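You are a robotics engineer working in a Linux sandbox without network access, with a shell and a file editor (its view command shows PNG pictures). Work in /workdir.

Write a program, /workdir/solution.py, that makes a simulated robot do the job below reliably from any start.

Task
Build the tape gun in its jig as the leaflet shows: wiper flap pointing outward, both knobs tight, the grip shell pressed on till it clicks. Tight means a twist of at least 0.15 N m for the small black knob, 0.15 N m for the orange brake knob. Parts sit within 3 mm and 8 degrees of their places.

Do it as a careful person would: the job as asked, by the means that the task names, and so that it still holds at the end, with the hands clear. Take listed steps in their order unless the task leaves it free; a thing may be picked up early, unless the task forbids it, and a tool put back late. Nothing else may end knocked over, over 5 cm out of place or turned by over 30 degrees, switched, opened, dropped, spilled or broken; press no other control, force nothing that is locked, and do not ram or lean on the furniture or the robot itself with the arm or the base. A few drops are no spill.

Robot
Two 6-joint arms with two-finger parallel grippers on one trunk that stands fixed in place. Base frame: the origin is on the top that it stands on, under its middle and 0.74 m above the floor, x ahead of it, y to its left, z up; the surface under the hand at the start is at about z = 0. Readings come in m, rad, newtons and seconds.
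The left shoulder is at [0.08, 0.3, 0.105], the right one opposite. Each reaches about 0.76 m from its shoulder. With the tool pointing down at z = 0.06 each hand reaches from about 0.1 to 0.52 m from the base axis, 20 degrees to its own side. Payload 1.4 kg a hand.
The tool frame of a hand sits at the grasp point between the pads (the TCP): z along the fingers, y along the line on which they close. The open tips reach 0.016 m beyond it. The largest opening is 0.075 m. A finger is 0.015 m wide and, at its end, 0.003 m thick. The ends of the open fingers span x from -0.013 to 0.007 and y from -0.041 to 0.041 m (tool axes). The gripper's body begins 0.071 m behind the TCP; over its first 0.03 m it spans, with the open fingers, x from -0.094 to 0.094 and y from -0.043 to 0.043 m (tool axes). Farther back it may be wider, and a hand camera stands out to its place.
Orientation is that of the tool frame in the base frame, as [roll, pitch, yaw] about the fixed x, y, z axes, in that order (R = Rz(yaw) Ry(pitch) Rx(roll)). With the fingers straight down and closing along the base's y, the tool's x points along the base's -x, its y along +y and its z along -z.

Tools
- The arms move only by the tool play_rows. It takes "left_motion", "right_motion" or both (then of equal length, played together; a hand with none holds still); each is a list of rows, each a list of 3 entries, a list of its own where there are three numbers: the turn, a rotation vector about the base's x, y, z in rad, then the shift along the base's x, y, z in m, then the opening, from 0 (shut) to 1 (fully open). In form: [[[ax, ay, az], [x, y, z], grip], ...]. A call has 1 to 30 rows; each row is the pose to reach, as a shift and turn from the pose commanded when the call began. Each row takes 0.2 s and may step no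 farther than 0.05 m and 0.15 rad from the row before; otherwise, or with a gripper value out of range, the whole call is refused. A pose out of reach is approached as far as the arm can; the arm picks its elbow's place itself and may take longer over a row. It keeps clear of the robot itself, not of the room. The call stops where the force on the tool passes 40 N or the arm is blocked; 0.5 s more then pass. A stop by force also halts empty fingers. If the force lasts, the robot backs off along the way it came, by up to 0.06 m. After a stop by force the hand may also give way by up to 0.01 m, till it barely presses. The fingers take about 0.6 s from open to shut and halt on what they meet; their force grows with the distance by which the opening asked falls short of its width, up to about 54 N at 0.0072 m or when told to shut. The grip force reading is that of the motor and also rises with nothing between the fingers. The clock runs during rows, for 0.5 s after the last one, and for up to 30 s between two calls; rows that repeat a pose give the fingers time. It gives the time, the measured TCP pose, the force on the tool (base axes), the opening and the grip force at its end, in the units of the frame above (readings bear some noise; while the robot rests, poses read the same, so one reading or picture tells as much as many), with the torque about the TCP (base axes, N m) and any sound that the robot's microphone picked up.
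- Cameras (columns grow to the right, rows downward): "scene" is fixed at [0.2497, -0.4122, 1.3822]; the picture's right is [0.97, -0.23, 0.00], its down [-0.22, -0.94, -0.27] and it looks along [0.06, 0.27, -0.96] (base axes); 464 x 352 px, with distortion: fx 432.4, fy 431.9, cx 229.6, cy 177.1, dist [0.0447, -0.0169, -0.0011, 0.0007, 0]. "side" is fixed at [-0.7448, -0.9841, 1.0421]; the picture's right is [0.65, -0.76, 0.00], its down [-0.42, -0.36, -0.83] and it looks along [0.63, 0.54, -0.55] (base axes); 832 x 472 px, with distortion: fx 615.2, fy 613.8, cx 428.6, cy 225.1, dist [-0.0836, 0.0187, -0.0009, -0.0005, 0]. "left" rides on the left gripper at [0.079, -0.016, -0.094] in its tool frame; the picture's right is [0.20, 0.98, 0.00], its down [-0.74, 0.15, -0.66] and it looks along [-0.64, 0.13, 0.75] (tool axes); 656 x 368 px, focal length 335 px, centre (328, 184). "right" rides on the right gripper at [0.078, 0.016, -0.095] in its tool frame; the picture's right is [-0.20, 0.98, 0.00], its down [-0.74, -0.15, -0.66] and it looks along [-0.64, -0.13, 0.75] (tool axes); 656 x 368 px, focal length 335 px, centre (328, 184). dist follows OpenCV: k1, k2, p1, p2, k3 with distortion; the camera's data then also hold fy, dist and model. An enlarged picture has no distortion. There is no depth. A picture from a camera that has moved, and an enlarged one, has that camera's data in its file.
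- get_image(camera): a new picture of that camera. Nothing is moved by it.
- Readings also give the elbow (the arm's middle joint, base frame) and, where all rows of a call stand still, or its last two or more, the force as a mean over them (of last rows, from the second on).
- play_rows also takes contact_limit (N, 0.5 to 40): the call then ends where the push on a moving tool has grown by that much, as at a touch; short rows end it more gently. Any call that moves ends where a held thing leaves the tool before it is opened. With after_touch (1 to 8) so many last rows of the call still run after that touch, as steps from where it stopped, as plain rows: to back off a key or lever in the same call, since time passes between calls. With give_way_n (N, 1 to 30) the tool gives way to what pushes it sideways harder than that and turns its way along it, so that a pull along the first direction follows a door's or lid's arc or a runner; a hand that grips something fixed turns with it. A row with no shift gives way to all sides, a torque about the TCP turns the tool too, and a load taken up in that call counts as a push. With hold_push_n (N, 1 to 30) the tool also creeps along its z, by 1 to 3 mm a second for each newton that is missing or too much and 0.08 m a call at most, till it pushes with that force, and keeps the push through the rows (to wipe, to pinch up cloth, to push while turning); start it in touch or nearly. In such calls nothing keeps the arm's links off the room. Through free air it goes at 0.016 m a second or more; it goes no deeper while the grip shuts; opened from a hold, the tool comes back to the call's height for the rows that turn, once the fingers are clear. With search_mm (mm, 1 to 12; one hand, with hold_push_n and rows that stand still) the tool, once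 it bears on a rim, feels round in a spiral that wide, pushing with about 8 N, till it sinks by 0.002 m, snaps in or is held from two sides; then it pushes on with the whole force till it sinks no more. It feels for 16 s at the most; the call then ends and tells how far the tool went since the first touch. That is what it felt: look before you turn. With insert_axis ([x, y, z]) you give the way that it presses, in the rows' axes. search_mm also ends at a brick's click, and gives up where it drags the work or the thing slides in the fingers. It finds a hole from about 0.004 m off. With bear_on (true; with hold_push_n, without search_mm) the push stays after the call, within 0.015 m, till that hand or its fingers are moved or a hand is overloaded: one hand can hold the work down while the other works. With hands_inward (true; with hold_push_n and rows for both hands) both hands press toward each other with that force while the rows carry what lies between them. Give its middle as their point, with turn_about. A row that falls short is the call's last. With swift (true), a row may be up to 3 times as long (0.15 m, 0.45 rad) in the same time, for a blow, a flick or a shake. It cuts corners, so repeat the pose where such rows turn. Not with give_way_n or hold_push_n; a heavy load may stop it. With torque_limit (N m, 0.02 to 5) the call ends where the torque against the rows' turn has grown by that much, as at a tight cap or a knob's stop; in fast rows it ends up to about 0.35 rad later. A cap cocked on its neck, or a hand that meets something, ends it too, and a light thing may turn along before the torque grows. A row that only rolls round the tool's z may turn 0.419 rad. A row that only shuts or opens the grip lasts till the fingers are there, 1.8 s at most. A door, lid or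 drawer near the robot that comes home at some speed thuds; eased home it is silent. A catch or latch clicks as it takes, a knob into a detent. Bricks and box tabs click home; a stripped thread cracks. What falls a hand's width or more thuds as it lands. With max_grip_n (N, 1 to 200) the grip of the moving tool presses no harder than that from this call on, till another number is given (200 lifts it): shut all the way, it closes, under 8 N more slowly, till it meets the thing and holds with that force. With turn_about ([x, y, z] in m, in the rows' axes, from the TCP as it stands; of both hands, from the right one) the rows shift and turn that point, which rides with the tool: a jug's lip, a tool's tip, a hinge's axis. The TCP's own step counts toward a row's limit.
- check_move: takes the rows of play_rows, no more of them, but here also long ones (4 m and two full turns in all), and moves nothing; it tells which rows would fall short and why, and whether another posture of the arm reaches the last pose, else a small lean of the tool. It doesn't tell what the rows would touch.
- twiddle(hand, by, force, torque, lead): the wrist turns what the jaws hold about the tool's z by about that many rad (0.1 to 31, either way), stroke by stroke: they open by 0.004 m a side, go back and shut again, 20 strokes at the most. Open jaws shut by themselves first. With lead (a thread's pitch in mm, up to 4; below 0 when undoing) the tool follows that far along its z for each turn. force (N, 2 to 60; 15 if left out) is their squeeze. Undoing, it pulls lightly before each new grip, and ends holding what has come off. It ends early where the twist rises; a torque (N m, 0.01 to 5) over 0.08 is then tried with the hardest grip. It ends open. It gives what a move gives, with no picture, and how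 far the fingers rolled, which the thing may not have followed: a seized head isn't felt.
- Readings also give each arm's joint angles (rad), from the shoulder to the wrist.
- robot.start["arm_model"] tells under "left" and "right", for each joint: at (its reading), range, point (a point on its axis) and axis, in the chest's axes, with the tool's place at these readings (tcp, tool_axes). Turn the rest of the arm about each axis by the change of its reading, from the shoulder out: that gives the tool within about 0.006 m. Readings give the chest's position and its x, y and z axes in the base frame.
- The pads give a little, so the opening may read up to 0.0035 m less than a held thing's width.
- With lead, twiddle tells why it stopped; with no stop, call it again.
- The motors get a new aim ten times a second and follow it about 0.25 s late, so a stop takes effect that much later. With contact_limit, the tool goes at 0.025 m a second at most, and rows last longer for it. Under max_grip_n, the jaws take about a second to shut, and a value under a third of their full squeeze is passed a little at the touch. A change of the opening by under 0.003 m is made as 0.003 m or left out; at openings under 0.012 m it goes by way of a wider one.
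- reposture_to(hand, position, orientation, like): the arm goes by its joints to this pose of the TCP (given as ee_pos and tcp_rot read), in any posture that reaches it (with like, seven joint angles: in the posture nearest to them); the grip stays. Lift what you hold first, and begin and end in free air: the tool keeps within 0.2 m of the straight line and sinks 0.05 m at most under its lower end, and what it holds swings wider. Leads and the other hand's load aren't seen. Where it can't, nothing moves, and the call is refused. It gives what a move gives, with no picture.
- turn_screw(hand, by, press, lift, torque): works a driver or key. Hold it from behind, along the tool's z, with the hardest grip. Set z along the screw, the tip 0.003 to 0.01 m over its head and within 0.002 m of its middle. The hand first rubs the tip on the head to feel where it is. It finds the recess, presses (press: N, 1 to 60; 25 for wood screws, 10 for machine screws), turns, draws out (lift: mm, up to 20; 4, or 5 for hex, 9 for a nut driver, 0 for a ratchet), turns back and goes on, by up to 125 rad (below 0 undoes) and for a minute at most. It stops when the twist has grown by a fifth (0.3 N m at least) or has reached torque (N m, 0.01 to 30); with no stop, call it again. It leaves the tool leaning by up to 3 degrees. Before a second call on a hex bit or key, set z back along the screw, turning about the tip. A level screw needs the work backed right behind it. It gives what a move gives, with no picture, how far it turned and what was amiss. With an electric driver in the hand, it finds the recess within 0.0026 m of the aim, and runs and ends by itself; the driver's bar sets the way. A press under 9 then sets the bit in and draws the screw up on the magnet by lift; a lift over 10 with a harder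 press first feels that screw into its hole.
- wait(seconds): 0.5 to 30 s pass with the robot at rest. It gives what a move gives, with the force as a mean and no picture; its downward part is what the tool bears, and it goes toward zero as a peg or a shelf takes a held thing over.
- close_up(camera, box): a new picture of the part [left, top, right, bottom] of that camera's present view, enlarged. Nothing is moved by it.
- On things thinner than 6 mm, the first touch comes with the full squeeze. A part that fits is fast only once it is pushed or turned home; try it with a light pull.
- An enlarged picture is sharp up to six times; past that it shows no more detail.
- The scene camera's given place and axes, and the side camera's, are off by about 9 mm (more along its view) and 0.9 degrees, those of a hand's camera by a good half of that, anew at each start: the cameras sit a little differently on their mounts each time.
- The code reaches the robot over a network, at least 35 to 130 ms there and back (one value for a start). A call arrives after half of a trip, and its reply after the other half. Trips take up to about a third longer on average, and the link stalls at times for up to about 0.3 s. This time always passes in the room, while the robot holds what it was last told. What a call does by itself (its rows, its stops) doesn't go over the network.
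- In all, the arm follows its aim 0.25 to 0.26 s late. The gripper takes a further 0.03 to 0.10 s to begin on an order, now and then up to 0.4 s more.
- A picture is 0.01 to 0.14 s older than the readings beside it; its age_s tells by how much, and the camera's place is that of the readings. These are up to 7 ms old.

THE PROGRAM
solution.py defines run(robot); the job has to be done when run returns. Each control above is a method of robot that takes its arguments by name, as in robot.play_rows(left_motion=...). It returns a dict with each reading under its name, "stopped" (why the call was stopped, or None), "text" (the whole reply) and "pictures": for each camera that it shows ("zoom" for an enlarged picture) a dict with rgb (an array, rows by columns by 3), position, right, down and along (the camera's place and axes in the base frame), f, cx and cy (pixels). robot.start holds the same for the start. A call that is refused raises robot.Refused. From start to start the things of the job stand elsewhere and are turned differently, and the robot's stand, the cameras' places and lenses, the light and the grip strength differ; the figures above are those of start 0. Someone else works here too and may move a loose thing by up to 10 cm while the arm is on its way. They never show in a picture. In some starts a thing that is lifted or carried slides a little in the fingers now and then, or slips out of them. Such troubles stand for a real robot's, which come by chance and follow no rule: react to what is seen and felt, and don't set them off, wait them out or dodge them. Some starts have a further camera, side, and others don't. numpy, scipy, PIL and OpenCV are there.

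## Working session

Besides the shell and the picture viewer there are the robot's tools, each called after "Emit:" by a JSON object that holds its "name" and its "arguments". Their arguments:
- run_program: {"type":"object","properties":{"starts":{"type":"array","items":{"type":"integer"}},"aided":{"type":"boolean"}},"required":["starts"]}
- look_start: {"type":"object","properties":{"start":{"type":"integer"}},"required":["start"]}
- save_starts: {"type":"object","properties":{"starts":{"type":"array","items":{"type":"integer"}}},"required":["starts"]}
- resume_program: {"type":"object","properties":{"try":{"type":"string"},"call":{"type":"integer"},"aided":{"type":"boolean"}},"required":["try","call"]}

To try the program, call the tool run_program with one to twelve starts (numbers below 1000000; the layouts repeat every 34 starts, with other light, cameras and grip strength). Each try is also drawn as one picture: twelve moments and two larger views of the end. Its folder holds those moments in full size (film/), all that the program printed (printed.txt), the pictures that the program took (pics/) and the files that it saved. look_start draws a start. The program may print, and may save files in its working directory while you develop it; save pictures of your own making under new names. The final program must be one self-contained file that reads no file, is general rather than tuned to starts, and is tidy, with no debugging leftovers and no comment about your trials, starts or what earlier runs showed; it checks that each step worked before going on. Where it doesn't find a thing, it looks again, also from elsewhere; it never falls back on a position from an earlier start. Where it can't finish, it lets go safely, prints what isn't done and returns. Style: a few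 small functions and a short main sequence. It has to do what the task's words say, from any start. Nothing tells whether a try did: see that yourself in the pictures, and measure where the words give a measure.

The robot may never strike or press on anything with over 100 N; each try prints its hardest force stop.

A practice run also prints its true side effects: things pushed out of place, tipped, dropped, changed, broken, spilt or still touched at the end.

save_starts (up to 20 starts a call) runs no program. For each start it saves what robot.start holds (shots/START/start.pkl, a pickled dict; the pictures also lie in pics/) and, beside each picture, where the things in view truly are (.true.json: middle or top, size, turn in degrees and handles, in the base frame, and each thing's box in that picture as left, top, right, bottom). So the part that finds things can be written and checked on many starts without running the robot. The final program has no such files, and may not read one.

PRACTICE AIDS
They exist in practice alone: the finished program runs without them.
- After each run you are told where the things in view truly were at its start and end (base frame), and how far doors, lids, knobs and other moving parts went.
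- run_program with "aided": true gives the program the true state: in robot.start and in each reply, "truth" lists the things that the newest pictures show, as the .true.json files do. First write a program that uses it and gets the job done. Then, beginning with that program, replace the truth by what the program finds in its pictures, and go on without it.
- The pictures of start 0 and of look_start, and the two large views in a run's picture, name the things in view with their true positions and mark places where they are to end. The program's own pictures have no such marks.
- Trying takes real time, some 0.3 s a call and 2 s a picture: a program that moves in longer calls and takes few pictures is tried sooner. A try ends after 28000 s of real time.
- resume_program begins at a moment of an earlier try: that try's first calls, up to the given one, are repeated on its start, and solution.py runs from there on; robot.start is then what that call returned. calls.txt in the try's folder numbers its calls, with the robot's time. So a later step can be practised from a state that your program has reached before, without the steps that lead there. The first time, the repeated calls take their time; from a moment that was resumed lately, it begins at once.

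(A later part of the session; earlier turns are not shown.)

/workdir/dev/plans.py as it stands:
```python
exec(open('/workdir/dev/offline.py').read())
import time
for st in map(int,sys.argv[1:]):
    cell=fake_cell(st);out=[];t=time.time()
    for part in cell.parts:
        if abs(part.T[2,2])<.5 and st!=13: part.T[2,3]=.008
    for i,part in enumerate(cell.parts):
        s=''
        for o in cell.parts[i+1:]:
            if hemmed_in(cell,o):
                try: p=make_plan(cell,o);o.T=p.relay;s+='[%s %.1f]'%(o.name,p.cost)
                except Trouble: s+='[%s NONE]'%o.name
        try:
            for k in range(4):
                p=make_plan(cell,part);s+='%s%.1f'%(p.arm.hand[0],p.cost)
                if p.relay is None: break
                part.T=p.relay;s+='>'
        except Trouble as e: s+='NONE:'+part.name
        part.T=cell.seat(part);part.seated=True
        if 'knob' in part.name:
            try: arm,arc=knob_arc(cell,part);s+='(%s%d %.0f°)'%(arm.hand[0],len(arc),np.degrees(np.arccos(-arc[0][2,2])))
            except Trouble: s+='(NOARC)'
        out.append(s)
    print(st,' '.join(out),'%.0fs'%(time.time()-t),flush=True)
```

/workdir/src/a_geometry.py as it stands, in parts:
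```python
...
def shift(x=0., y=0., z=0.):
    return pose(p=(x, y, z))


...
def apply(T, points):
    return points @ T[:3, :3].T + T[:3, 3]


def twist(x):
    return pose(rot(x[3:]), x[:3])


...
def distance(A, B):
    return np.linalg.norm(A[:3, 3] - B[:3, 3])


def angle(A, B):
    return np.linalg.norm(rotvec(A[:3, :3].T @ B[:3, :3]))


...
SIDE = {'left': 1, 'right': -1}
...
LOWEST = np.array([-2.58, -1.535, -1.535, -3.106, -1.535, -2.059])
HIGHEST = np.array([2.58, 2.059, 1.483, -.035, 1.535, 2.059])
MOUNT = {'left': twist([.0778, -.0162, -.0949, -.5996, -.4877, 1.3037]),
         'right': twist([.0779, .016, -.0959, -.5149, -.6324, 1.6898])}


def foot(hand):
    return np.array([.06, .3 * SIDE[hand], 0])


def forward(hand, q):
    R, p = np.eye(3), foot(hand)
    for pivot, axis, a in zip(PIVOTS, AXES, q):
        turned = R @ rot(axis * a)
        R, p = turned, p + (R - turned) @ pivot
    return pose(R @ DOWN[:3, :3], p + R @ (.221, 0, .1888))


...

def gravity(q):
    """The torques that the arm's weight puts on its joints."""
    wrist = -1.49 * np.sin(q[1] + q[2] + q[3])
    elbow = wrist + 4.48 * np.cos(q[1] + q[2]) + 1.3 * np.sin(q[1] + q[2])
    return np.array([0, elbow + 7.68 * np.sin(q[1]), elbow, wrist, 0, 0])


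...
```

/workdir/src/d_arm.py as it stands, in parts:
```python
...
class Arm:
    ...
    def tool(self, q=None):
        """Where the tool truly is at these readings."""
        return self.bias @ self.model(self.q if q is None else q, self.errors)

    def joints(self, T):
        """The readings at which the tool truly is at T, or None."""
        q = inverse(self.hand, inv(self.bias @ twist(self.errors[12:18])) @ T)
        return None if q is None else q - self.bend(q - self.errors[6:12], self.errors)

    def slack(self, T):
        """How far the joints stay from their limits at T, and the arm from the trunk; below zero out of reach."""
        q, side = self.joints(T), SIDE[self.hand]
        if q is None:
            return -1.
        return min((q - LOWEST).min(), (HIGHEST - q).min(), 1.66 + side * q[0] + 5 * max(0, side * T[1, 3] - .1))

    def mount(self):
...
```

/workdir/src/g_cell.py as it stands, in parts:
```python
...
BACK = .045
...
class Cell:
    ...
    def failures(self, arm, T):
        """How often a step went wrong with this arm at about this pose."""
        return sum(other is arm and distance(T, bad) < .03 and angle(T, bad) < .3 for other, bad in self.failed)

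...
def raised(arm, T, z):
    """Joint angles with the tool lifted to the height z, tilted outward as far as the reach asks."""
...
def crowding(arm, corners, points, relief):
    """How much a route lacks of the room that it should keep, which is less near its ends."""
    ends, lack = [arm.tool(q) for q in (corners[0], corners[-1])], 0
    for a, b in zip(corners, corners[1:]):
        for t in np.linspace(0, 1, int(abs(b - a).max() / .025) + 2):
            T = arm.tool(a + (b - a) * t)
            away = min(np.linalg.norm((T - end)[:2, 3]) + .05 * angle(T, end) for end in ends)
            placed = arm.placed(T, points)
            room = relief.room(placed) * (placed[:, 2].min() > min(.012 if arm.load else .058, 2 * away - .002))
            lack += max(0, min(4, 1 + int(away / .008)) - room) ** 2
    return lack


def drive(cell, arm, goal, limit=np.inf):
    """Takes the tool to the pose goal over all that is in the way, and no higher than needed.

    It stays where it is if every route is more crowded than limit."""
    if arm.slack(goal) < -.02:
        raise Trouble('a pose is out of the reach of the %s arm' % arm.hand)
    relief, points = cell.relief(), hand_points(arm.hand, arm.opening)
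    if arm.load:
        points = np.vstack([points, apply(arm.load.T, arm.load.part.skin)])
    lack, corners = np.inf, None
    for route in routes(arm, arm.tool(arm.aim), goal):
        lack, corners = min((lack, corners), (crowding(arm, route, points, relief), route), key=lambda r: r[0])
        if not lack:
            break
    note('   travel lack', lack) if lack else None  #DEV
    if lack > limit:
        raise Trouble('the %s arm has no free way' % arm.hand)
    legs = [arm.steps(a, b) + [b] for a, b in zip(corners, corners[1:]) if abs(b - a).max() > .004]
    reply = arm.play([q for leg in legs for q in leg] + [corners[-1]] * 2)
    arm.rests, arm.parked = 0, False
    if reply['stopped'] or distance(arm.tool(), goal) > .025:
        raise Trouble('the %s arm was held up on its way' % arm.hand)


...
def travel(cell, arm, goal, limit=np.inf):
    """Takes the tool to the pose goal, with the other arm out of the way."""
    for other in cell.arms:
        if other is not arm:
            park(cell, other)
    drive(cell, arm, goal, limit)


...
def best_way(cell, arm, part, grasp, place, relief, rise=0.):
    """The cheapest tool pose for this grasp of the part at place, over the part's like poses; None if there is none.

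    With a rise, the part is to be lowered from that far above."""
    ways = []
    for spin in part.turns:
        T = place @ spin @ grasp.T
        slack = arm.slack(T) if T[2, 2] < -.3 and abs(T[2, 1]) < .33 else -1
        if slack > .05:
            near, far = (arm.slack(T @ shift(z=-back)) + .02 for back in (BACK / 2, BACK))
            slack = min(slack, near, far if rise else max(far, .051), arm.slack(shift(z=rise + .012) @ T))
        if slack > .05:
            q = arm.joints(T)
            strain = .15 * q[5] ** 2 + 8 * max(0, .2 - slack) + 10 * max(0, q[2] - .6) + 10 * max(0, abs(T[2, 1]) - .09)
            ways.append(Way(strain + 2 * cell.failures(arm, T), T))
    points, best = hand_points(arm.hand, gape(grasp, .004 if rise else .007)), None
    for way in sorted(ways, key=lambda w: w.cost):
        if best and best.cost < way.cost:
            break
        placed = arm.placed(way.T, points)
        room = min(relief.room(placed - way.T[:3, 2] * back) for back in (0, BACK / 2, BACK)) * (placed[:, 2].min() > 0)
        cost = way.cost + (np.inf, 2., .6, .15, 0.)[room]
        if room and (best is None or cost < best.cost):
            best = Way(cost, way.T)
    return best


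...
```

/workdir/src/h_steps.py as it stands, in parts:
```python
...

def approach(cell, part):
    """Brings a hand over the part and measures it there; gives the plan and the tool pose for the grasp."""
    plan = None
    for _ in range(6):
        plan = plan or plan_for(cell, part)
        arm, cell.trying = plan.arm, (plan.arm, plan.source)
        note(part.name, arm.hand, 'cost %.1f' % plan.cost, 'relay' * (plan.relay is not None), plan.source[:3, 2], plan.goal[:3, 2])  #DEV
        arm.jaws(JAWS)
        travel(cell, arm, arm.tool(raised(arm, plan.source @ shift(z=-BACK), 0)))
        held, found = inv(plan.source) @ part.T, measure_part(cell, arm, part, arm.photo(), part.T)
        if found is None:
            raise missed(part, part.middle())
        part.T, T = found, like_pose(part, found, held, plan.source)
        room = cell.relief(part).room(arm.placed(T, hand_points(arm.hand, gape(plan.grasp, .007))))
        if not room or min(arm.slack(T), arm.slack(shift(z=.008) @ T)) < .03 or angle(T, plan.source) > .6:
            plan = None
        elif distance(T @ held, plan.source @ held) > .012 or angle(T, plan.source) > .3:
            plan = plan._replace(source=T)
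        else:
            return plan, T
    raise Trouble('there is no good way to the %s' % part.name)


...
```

```bash
cd /workdir && python3 - <<'E'
import sys;sys.path.insert(0,'dev');from edit import *
sub('src/a_geometry.py','''def gravity(q):''','''def clearance(T):
    """How far the hand at T stays from where the robot stops it short of its own body."""
    offsets = apply(T, BALLS[:, :3])[:, None] - BONES[:, :3]
    along = np.clip((offsets * BONES[:, 3:6]).sum(2) / (BONES[:, 3:6] ** 2).sum(1), 0, 1)
    return (np.linalg.norm(offsets - along[..., None] * BONES[:, 3:6], axis=2) - BALLS[:, 3:] - BONES[:, 6]).min()


def gravity(q):''')
sub('src/a_geometry.py','''         'right': twist([.0779, .016, -.0959, -.5149, -.6324, 1.6898])}
''','''         'right': twist([.0779, .016, -.0959, -.5149, -.6324, 1.6898])}
# Balls round the hand (middle, radius) and bones in the feet, the trunk and the mast (start, length, radius).
BALLS = np.array([[-.01, .037, -.006, .08], [-.01, -.037, -.006, .08], [-.036, 0, -.069, .126], [.087, 0, -.12, .077]])
BONES = np.array([bone for y in (.3, -.3) for bone in ([.065, y, 0, 0, 0, .12, 0], [.06, y - .07, .032, 0, .14, 0, -.017])] +
                 [[0, 0, 0, 0, 0, .06, -.012], [-.058, 0, .1, -.082, 0, .4, -.012]])
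''')
sub('src/d_arm.py','''        """How far the joints stay from their limits at T, and the arm from the trunk; below zero out of reach."""
        q, side = self.joints(T), SIDE[self.hand]
        if q is None:
            return -1.
        return min((q - LOWEST).min(), (HIGHEST - q).min(), 1.66 + side * q[0] + 5 * max(0, side * T[1, 3] - .1))
''','''        """How far the joints stay from their limits at T, and the arm from the robot's body; below zero out of reach."""
        q, side = self.joints(T), SIDE[self.hand]
        if q is None:
            return -1.
        body = .05 + 8 * clearance(forward(self.hand, q)) if clearance(T) < .05 else 1.
        return min((q - LOWEST).min(), (HIGHEST - q).min(), body, 1.66 + side * q[0] + 5 * max(0, side * T[1, 3] - .1))
''')
sub('src/g_cell.py','''            lack += max(0, min(4, 1 + int(away / .008)) - room) ** 2
''','''            lack += max(0, min(4, 1 + int(away / .008)) - room) ** 2 + (clearance(T) < min(.01, away / 4 - .01))
''')
sub('src/g_cell.py','''    if reply['stopped'] or distance(arm.tool(), goal) > .025:
''','''    if reply['stopped'] not in (None, 'out of reach') or distance(arm.tool(), goal) > .025 or angle(arm.tool(), goal) > .2:
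''')
sub('src/g_cell.py','''        if slack > .05:
            q = arm.joints(T)
''','''        if slack > .05 and (rise or cell.failures(arm, T) < 2):
            q = arm.joints(T)
''')
sub('src/h_steps.py','''def approach(cell, part):''','''def hover(arm, T):
    """A pose within reach from which the hand looks at what it is to take at T."""
    poses = [shift(z=up) @ T @ shift(z=up - BACK) for up in (0, .02)] + [arm.tool(raised(arm, T @ shift(z=-BACK), 0))]
    return max(poses, key=lambda P: min(arm.slack(P), .08))


def approach(cell, part):''')
sub('src/h_steps.py',"travel(cell, arm, arm.tool(raised(arm, plan.source @ shift(z=-BACK), 0)))","travel(cell, arm, hover(arm, plan.source))")
E
cat dev/moved.py; (python3 dev/plans.py $(seq 0 16) > /tmp/p2.txt &  python3 dev/plans.py $(seq 17 33) > /tmp/p3.txt; wait); cat /tmp/p2.txt /tmp/p3.txt | sed 's/([^)]*)//g'; grep -c NOARC /tmp/p2.txt /tmp/p3.txt
```

```text
import sys,glob,re,numpy as np
for run in sorted(glob.glob('/workdir/runs/'+sys.argv[1])):
    first={};touched=set();out=[];cur=None
    for l in open(run+'/log.txt'):
        m=re.match(r'\[(\d+)\] found ([a-z ]+) (\S+) \[(.*)\] (\S+)',l)
        if m:
            p=np.array([float(x) for x in m[4].split()])
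            if m[2] in first and m[2] not in touched: out.append('%s@%s(after %s) %s -> %s'%(m[2],m[1],cur,first[m[2]].round()[:2],p.round()[:2]))
            first[m[2]]=p
        m=re.match(r'\[\d+\] ([a-z ]+) (left|right) cost',l)
        if m: cur=m[1]
        if ' shut ' in l: touched.add(cur)
    print(run.split('/')[-1],*out)
0 l0.8 r0.4 l1.2 r1.5 r1.2 r0.4 r0.4 r1.3 l0.7 r1.1 7s
1 l0.5 l0.3 r1.3 l2.8>l1.2 l1.1 l0.4 r1.4 r2.6 l0.5 r0.9 10s
2 l2.2 r0.3 r0.9 r1.2 r0.8 r1.0 r1.1 r0.8 r2.0 r1.5 5s
3 l1.5 r2.3 l2.0>r0.8 r1.5 r0.9 r0.2 r0.3 r0.8 r0.5 r3.7 9s
4 r0.5 r0.3 r0.9 r1.5 r0.8 r0.5 r3.7 r1.0 r0.3 r4.6>r1.0 12s
5 l0.5 l0.3 l2.5>r1.3 l2.8>l1.1 l1.1 l0.5 r1.4 l2.5 l0.6 r0.9 13s
6 r0.4 r1.5 r4.4>r5.8>r0.9 r1.5 r1.3 r0.3 r0.3 r1.5 l1.5 r1.0 9s
7 l0.3 r0.4 l1.7 r2.6 l0.8 r2.1 r0.7 l2.5 r1.4 r0.9 6s
8 r1.0 r3.5 l2.5>r0.8 r1.1 r0.8 r0.2 r0.3 r0.8 r3.7 r1.8 11s
9 l0.3 l0.3 l0.9 l1.3 l2.5 l0.2 l0.3 l2.8 l0.4 l1.5 5s
10 l0.4 l0.3 l1.6 r3.4 r1.0 l0.2 r0.7 l2.5 r0.7 r1.0 9s
11 l0.3 l0.3 l2.8>r1.3 l2.8>l1.2 l1.1 l1.0 r1.9 l0.8 l0.5 r1.0 12s
12 l3.3 l5.4>l0.4 l1.3 l1.8 l2.2 l0.5 l1.0 l1.1 l0.7 r1.6 9s
13 l0.5 l0.4 l6.2>l6.6>l1.5 l2.8>l1.1 r1.3 l0.4 l0.4 l2.8 r1.4 r0.9 15s
14 l0.9 l0.3 l1.2 l2.8>l1.2 l0.8 r1.2 l0.3 r2.8 l0.7 l1.0 8s
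15 r1.3 l0.3 NONE:wiper l1.9 l2.0 l0.2 l0.7 l2.0 l1.3 r1.2 5s
16 r1.0 r1.9 r5.1>r6.6>l2.7 r1.4 l1.3 r0.4 r1.3 r2.3 r0.5 r1.2 10s
17 [grip shell 2.8]l1.0 r1.5 r1.5 r1.5 r1.1 r0.2 r0.3 r0.8 r0.3 r1.0 11s
18 l2.4 l1.2 l2.6>l1.0 l1.3 r4.4>l0.8 l0.2 r1.5>l0.3 l0.8 l0.3 l1.1 9s
19 l0.5 l0.3 l1.3 l1.9 l0.8 l0.2 l0.3 l2.9 l2.1 r1.3 8s
20 l0.5 l0.7 l2.3 l1.9 l2.5 l2.0 l2.4 l0.8 l0.3 r1.2 4s
21 l1.4 l0.7 r0.9 r2.7 r1.3 r0.6 r0.7 r1.2 l0.7 r1.2 6s
22 l0.8 l0.7 l1.0 r4.0 l1.0 r0.6 l0.8 r1.2 r0.7 r1.0 5s
23 l1.2 r1.2 l1.0 l2.9>l1.2 l0.8 l0.2 r1.4 r3.8 l1.3 r2.4 8s
24 l0.3 l0.9 r1.9 r2.6 r1.3 r0.6 r0.7 r2.2 r1.0 r1.0 5s
25 r0.7 r0.5 l1.2 r1.9 r1.2 r0.2 r0.3 r1.5 r1.4 r1.1 11s
26 l0.3 l1.2 l3.6 l2.8>l1.2 l1.5 r1.0 l0.7 r2.6 l1.0 l2.6 8s
27 l0.3 l0.7 r2.3>l0.9 l1.9 l1.3 l0.2 l2.1 l1.2 l1.3 r1.7 9s
28 l0.3 l0.7 l2.8>r1.2 r2.6 r0.8 r0.6 r0.7 r1.2 r6.7 r1.1 11s
29 l0.3 l0.3 r4.0 l2.8>l1.2 l0.8 l0.2 l1.4 l2.5 r1.3 r0.9 9s
30 l0.6 l0.3 l2.1 l1.3 l0.9 l0.2 l0.7 l2.5 l0.3 l2.8 4s
31 r0.4 r0.3 r0.8 r1.2 l1.4 r0.2 r0.3 r0.8 r0.3 r4.0 7s
32 l0.4 r0.5 r1.2 r1.8 r0.8 r3.8 r0.3 r1.5 r0.6 r1.1 8s
33 r0.4 r1.1 r1.7 r1.2 r2.8 r0.2 r1.0 r0.8 r0.3 r1.3 7s
/tmp/p2.txt:0
/tmp/p3.txt:0
```

```bash
cd /workdir && ls && wc -l src/*.py && cat build.sh && ls runs | tail -20
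```

```text
__pycache__
build.sh
ck
dev
pics
runs
shots
solution.py
src
start0
view
  156 src/a_geometry.py
  241 src/b_shapes.py
  117 src/c_vision.py
  196 src/d_arm.py
  153 src/e_parts.py
  117 src/f_finding.py
  338 src/g_cell.py
  161 src/g_survey.py
  378 src/h_steps.py
  107 src/z_main.py
 1964 total
#!/bin/bash
# build.sh -> final solution (no dev lines);  build.sh dev [checkpoint] -> logging build;  build.sh dev/x.py -> experiment
cd /workdir
if [ -z "$1" ]; then cat src/[a-z]_*.py | grep -v '#DEV' > solution.py
elif [ "$1" = dev ]; then cat src/[a-z]_*.py dev/harness.py > solution.py; [ -n "$2" ] && echo "RESUME = '/workdir/$2'" >> solution.py
else cat src/[a-z]_*.py dev/harness.py "$@" > solution.py; fi
python3 -m py_compile solution.py && wc -l solution.py
038_start46
038_start47
038_start52
038_start54
039_start204
039_start205
039_start206
039_start207
039_start208
039_start209
039_start210
039_start211
039_start212
039_start213
039_start214
039_start215
040_start207
040_start212
041_start36
041_start37
```

```bash
cd /workdir && cat src/a_geometry.py src/d_arm.py
```

```text
"""Builds the tape gun in its jig.

The scene camera finds the things. Each arm calibrates itself on the jig with its hand camera, and
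each part is measured on the table and again in the fingers before it goes on its post.
Poses are 4 x 4 matrices in a world that is tied to the jig, with the table at z = 0.
"""
from collections import namedtuple
from itertools import product, takewhile

import cv2
import numpy as np
from scipy.spatial import ConvexHull
from scipy.spatial.transform import Rotation


class Trouble(Exception):
    """A step went wrong and may be tried anew."""


# ---------------------------------------------------------------- geometry

def rot(vector):
    return cv2.Rodrigues(np.array(vector, float))[0]


def rotvec(R):
    v = np.array([R[2, 1] - R[1, 2], R[0, 2] - R[2, 0], R[1, 0] - R[0, 1]]) / 2
    sin, cos = np.linalg.norm(v), (np.trace(R) - 1) / 2
    return v * np.arctan2(sin, cos) / max(sin, 1e-12) if cos > -.9 else Rotation.from_matrix(R).as_rotvec()


def pose(R=np.eye(3), p=(0, 0, 0)):
    T = np.eye(4)
    T[:3, :3], T[:3, 3] = R, p
    return T


def shift(x=0., y=0., z=0.):
    return pose(p=(x, y, z))


def turn(x=0., y=0., z=0.):
    return pose(rot((x, y, z)))


def inv(T):
    return pose(T[:3, :3].T, -T[:3, :3].T @ T[:3, 3])


def apply(T, points):
    return points @ T[:3, :3].T + T[:3, 3]


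def twist(x):
    return pose(rot(x[3:]), x[:3])


def untwist(T):
    return np.concatenate([T[:3, 3], rotvec(T[:3, :3])])


def adjoint(T):
    R = T[:3, :3]
    return np.block([[R, np.cross(T[:3, 3], R.T).T], [np.zeros((3, 3)), R]])


def weights(*sigmas):
    return np.diag(1 / np.array(sigmas) ** 2)


def distance(A, B):
    return np.linalg.norm(A[:3, 3] - B[:3, 3])


def angle(A, B):
    return np.linalg.norm(rotvec(A[:3, :3].T @ B[:3, :3]))


def circle(x, y, r, n=24):
    a = np.arange(n) * 2 * np.pi / n
    return np.c_[x + r * np.cos(a), y + r * np.sin(a)]


def rect(x0, x1, y0, y1):
    return np.array([[x0, y0], [x1, y0], [x1, y1], [x0, y1]], float)


def at(outline, z):
    return np.c_[outline, np.full(len(outline), z)]


# ---------------------------------------------------------------- kinematics

SIDE = {'left': 1, 'right': -1}
DOWN = pose(np.diag([-1., 1, -1]))
PIVOTS = np.array([[0, 0, 0], [.02, 0, .105], [.02, 0, .369], [.265, 0, .429], [.265, 0, .355], [.265, 0, .355]])
AXES = np.array([[0, 0, 1.], [0, 1, 0], [0, 1, 0], [0, 1, 0], [1, 0, 0], [0, 0, 1]])
LOWEST = np.array([-2.58, -1.535, -1.535, -3.106, -1.535, -2.059])
HIGHEST = np.array([2.58, 2.059, 1.483, -.035, 1.535, 2.059])
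MOUNT = {'left': twist([.0778, -.0162, -.0949, -.5996, -.4877, 1.3037]),
         'right': twist([.0779, .016, -.0959, -.5149, -.6324, 1.6898])}
# Balls round the hand (middle, radius) and bones in the feet, the trunk and the mast (start, length, radius).
BALLS = np.array([[-.01, .037, -.006, .08], [-.01, -.037, -.006, .08], [-.036, 0, -.069, .126], [.087, 0, -.12, .077]])
BONES = np.array([bone for y in (.3, -.3) for bone in ([.065, y, 0, 0, 0, .12, 0], [.06, y - .07, .032, 0, .14, 0, -.017])] +
                 [[0, 0, 0, 0, 0, .06, -.012], [-.058, 0, .1, -.082, 0, .4, -.012]])


def foot(hand):
    return np.array([.06, .3 * SIDE[hand], 0])


def forward(hand, q):
    R, p = np.eye(3), foot(hand)
    for pivot, axis, a in zip(PIVOTS, AXES, q):
        turned = R @ rot(axis * a)
        R, p = turned, p + (R - turned) @ pivot
    return pose(R @ DOWN[:3, :3], p + R @ (.221, 0, .1888))


def inverse(hand, T):
    """The six joint angles for a tool pose, or None beyond the arm's length."""
    x, z = T[:3, 0], T[:3, 2]
    v = T[:3, 3] - .1662 * z - .044 * x - foot(hand) - (0, 0, .105)
    q1 = np.arctan2(v[1], v[0])
    back = rot((0, 0, -q1))
    v, x, z = back @ v, back @ x, back @ z
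    q5, pitch = np.arcsin(min(1, max(-1, z[1]))), np.arctan2(-z[0], -z[2])
    r, h = v[0] - .02 + .074 * np.sin(pitch), v[2] + .074 * np.cos(pitch)
    a, b, d = .264, np.hypot(.245, .06), np.hypot(r, h)
    if not .05 < d < a + b - .006:
        return None
    q2 = np.arctan2(r, h) - np.arccos((a * a + d * d - b * b) / (2 * a * d))
    q3 = np.pi - np.arccos((a * a + b * b - d * d) / (2 * a * b)) - np.arctan2(.245, .06)
    x = -(rot((0, pitch, 0)) @ rot((q5, 0, 0))).T @ x
    return np.array([q1, q2, q3, pitch - q2 - q3, q5, np.arctan2(x[1], x[0])])


def clearance(T):
    """How far the hand at T stays from where the robot stops it short of its own body."""
    offsets = apply(T, BALLS[:, :3])[:, None] - BONES[:, :3]
    along = np.clip((offsets * BONES[:, 3:6]).sum(2) / (BONES[:, 3:6] ** 2).sum(1), 0, 1)
    return (np.linalg.norm(offsets - along[..., None] * BONES[:, 3:6], axis=2) - BALLS[:, 3:] - BONES[:, 6]).min()


def gravity(q):
    """The torques that the arm's weight puts on its joints."""
    wrist = -1.49 * np.sin(q[1] + q[2] + q[3])
    elbow = wrist + 4.48 * np.cos(q[1] + q[2]) + 1.3 * np.sin(q[1] + q[2])
    return np.array([0, elbow + 7.68 * np.sin(q[1]), elbow, wrist, 0, 0])


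def aimed(p, yaw, tilt=0., lean=0.):
    """A tool pose that points down, tilted toward the direction yaw."""
    return pose(p=p) @ turn(z=yaw) @ turn(y=-tilt) @ turn(x=lean) @ DOWN


# ---------------------------------------------------------------- arms

JAWS = .075
SAG = np.array([0, .001, .005, .005, 0, 0])
# Camera mount, joint zeros, place of the foot and sag of three joints: how far each may be off.
SPREAD = np.array([.005] * 3 + [.008] * 3 + [.05] * 6 + [.02, .02, .008, .02, .02, .03] + [.001, .002, .002])
PLAY = np.diag([.0005] * 3 + [.002] * 3) ** 2
SHAKE = np.array([1, 1, -1, 1, -1, 1.])
Load = namedtuple('Load', 'part T width')


class Arm:
    """One arm, with a model of its errors that it learns from its views of the jig."""

    def __init__(self, robot, hand):
        self.robot, self.hand = robot, hand
        self.errors, self.views, self.bias = np.zeros(len(SPREAD)), [], np.eye(4)
        self.seen_mount, self.mount_weight, self.offsets = MOUNT[hand], np.zeros((6, 6)), []
        self.grip, self.load, self.parked, self.heard = 1., None, False, ''
        self.read(robot.start)
        self.aim, self.rests = self.q, 0

    def read(self, reply):
        q, side = reply[self.hand + '_joint angles'], SIDE[self.hand]
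        self.q = np.array([-side * q[0], q[1], q[3] - np.pi / 2, q[4] - np.pi / 2, side * (q[5] - np.pi / 2), side * q[6]])
        self.opening, self.force = reply[self.hand + '_opening'], np.array(reply[self.hand + '_force'])
        self.elbow = np.array(reply[self.hand + '_elbow'])
        self.heard += str(reply.get('heard', ''))
        note('   heard', reply['heard']) if reply.get('heard') else None  #DEV
        return reply

    def bend(self, q, errors):
        return errors[6:12] + (SAG + np.concatenate([[0], errors[18:], [0, 0]])) * gravity(q)

    def model(self, q, errors):
        return twist(errors[12:18]) @ forward(self.hand, q + self.bend(q, errors))

    def tool(self, q=None):
        """Where the tool truly is at these readings."""
        return self.bias @ self.model(self.q if q is None else q, self.errors)

    def joints(self, T):
        """The readings at which the tool truly is at T, or None."""
        q = inverse(self.hand, inv(self.bias @ twist(self.errors[12:18])) @ T)
        return None if q is None else q - self.bend(q - self.errors[6:12], self.errors)

    def slack(self, T):
        """How far the joints stay from their limits at T, and the arm from the robot's body; below zero out of reach."""
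        q, side = self.joints(T), SIDE[self.hand]
        if q is None:
            return -1.
        body = .05 + 8 * clearance(forward(self.hand, q)) if clearance(T) < .05 else 1.
        return min((q - LOWEST).min(), (HIGHEST - q).min(), body, 1.66 + side * q[0] + 5 * max(0, side * T[1, 3] - .1))

    def mount(self):
        return MOUNT[self.hand] @ twist(self.errors[:6])

    def camera(self):
        return self.tool() @ self.mount()

    def fingers(self, grow=.0015):
        return finger_shape(self.opening + (.002 if self.load else 0)), inv(self.mount()), grow

    def wrist(self, T):
        """The frame of the link before the last joint, with the tool at T."""
        q = self.joints(T)
        return T @ shift(-.044) @ turn(z=0 if q is None else q[5])

    def placed(self, T, points):
        """Points of the hand, together with those of the wrist, with the tool at T."""
        return np.vstack([apply(T, points), apply(self.wrist(T), WRIST_SKIN)])

    def body(self):
        """A rough shape of the whole arm."""
        T, shape = self.tool(), Shape()
        joints = foot(self.hand), foot(self.hand) + (0, 0, .105), self.elbow, (self.wrist(T) @ shift(z=-.24))[:3, 3]
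        for ends in zip(joints, joints[1:]):
            shape.hull(np.vstack([at(circle(0, 0, 45, 8), z) + end * 1000 for z in (-30, 30) for end in ends]))
        for link, place in (palm_shape(self.hand), T), (finger_shape(self.opening), T), (WRIST, self.wrist(T)):
            for corners in link.solids:
                shape.hull(apply(place, corners) * 1000)
        return shape

    def photo(self):
        """A photo from the hand camera. The place given with it, less its usual offset, tells the joint angles of that moment."""
        photo = Photo(self.robot.get_image(camera=self.hand)['pictures'][self.hand])
        T = photo.T @ inv(MOUNT[self.hand])
        self.offsets.append(untwist(inv(T) @ forward(self.hand, self.q)))
        q = inverse(self.hand, T @ twist(np.median(self.offsets, axis=0)))
        self.q = self.q if q is None else q
        return photo

    def close_up(self, photo, points):
        """An enlarged photo of these points of the camera's frame."""
        uv = np.clip(photo.project(points), 0, photo.size - 1)
        half = min(.5, max(1 / 12, ((np.ptp(uv, axis=0) + 24) / photo.size).max() / 2)) * photo.size
        middle = np.clip((uv.min(0) + uv.max(0)) / 2, half, photo.size - half)
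        box = np.r_[middle - half, middle + half].round().astype(int).tolist()
        enlarged = Photo(self.robot.close_up(camera=self.hand, box=box)['pictures']['zoom'])
        enlarged.zoom = enlarged.f / photo.f
        return enlarged

    def misfit(self, errors, q, camera):
        mount = MOUNT[self.hand] @ twist(errors[:6])
        return untwist(inv(self.model(q, errors)) @ camera @ inv(mount))

    def learn(self, camera, doubt):
        """Takes in the true pose of the camera at the present readings; doubt is its covariance in the tool's frame."""
        self.views.append((self.q, camera, np.linalg.cholesky(np.linalg.inv(doubt + PLAY)).T))
        self.views = self.views[:12] + self.views[12:][-24:]

        def residuals(errors):
            mount = untwist(self.seen_mount @ inv(MOUNT[self.hand] @ twist(errors[:6])))
            return np.concatenate([errors / SPREAD, self.mount_weight @ mount] +
                                  [weight @ self.misfit(errors, q, seen) for q, seen, weight in self.views])

        for _ in range(3 if len(self.views) < 6 else 1):
            r = residuals(self.errors)
            J = np.array([residuals(self.errors + step) - r for step in np.eye(len(SPREAD)) * 1e-6]).T / 1e-6
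            self.errors = self.errors - np.linalg.lstsq(J, r, rcond=None)[0]
        rest = PLAY @ np.linalg.solve(doubt + PLAY, self.misfit(self.errors, self.q, camera))
        T = self.model(self.q, self.errors)
        self.bias = shift(*T[:3, :3] @ rest[:3])

    def play(self, path, opening=None, **options):
        """Runs through a list of joint angles, a row for each; gives the last reply."""
        self.grip = self.grip if opening is None else float(np.clip(opening / JAWS, 0, 1))
        for first in range(0, len(path), 30):
            start, rows = forward(self.hand, self.aim), []
            for q in path[first:first + 30]:
                T = forward(self.hand, q)
                rows.append([rotvec(T[:3, :3] @ start[:3, :3].T).tolist(), (T[:3, 3] - start[:3, 3]).tolist(), self.grip])
            try:
                reply = self.read(self.robot.play_rows(**{self.hand + '_motion': rows}, **options))
            except self.robot.Refused as refusal:
                raise Trouble('a move of the %s arm was refused: %s' % (self.hand, refusal))
            if 'out of reach' in reply['text']:
                reply['stopped'] = reply['stopped'] or 'out of reach'
            self.aim, self.rests = (self.q, 0) if reply['stopped'] else (q, self.rests)
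            note('   stopped:', reply['stopped']) if reply['stopped'] else None  #DEV
            if self.load and self.opening < self.load.width - .006:
                part, self.load = self.load.part, None
                raise Trouble('the %s slipped out of the fingers' % part.name)
            if reply['stopped']:
                break
        return reply

    def steps(self, a, b, pace=.03):
        """Joint angles from a to b, starting and ending gently."""
        poses = [forward(self.hand, a + (b - a) * t) for t in np.linspace(0, 1, 9)]
        n = int(8 * 1.3 * max(max(distance(A, B) / pace, angle(A, B) / .13) for A, B in zip(poses, poses[1:]))) + 1
        t = np.arange(1, n + 1) / n
        return list(a + np.outer(t - .25 * np.sin(2 * np.pi * t) / (2 * np.pi), b - a))

    def straight(self, T, pace=.01):
        """Joint angles along a straight line of the tool from the present aim to T."""
        start = self.tool(self.aim)
        x = untwist(inv(start) @ T)
        n = int(max(np.linalg.norm(x[:3]) / pace, np.linalg.norm(x[3:]) / .1)) + 1
        path = [self.joints(start @ twist(x * (i + 1) / n)) for i in range(n)]
        if any(q is None for q in path):
            raise Trouble('a move is out of reach')
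        return path

    def move(self, T, pace=.01, opening=None, **options):
        return self.play(self.straight(T, pace), opening, **options)

    def withdraw(self, length):
        """Draws the tool back along its axis, as far as the arm reaches."""
        path = [self.joints(self.tool(self.aim) @ shift(z=-d)) for d in np.linspace(0, length, 7)]
        return self.play([self.aim, *takewhile(lambda q: q is not None, path[1:])])

    def settle(self, T, size=.02, rows=24):
        """Goes to T with a fading shake, which keeps the joints' friction from holding the tool off its aim."""
        path = self.straight(T)
        path += [path[-1] + SHAKE * size * (1 - k / (rows - 1)) * (-1) ** k for k in range(rows)]
        reply = self.play(path)
        self.rests += 1
        self.aim = self.aim + (self.q - self.aim) / min(self.rests, 4)
        return reply

    def wiggle(self, T, radius, rows=30):
        """Goes to T while circling ever wider about the way, so that a hole finds its post."""
        line = self.straight(T, distance(self.tool(self.aim), T) / (rows * .4) + 1e-6)
        path = []
        for k in range(rows):
            fade = min(1, (rows - 1 - k) / 5)
            r = radius * min(1, .4 + k / rows) * fade
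            q = self.joints(shift(r * np.cos(1.75 * k), r * np.sin(1.75 * k)) @ self.tool(line[min(k, len(line) - 1)]))
            path.append((line[-1] if q is None else q) + SHAKE * .012 * fade * (-1) ** k)
        return self.play(path)

    def jaws(self, opening, **options):
        return self.play([self.aim] * 3, opening, **options)
```

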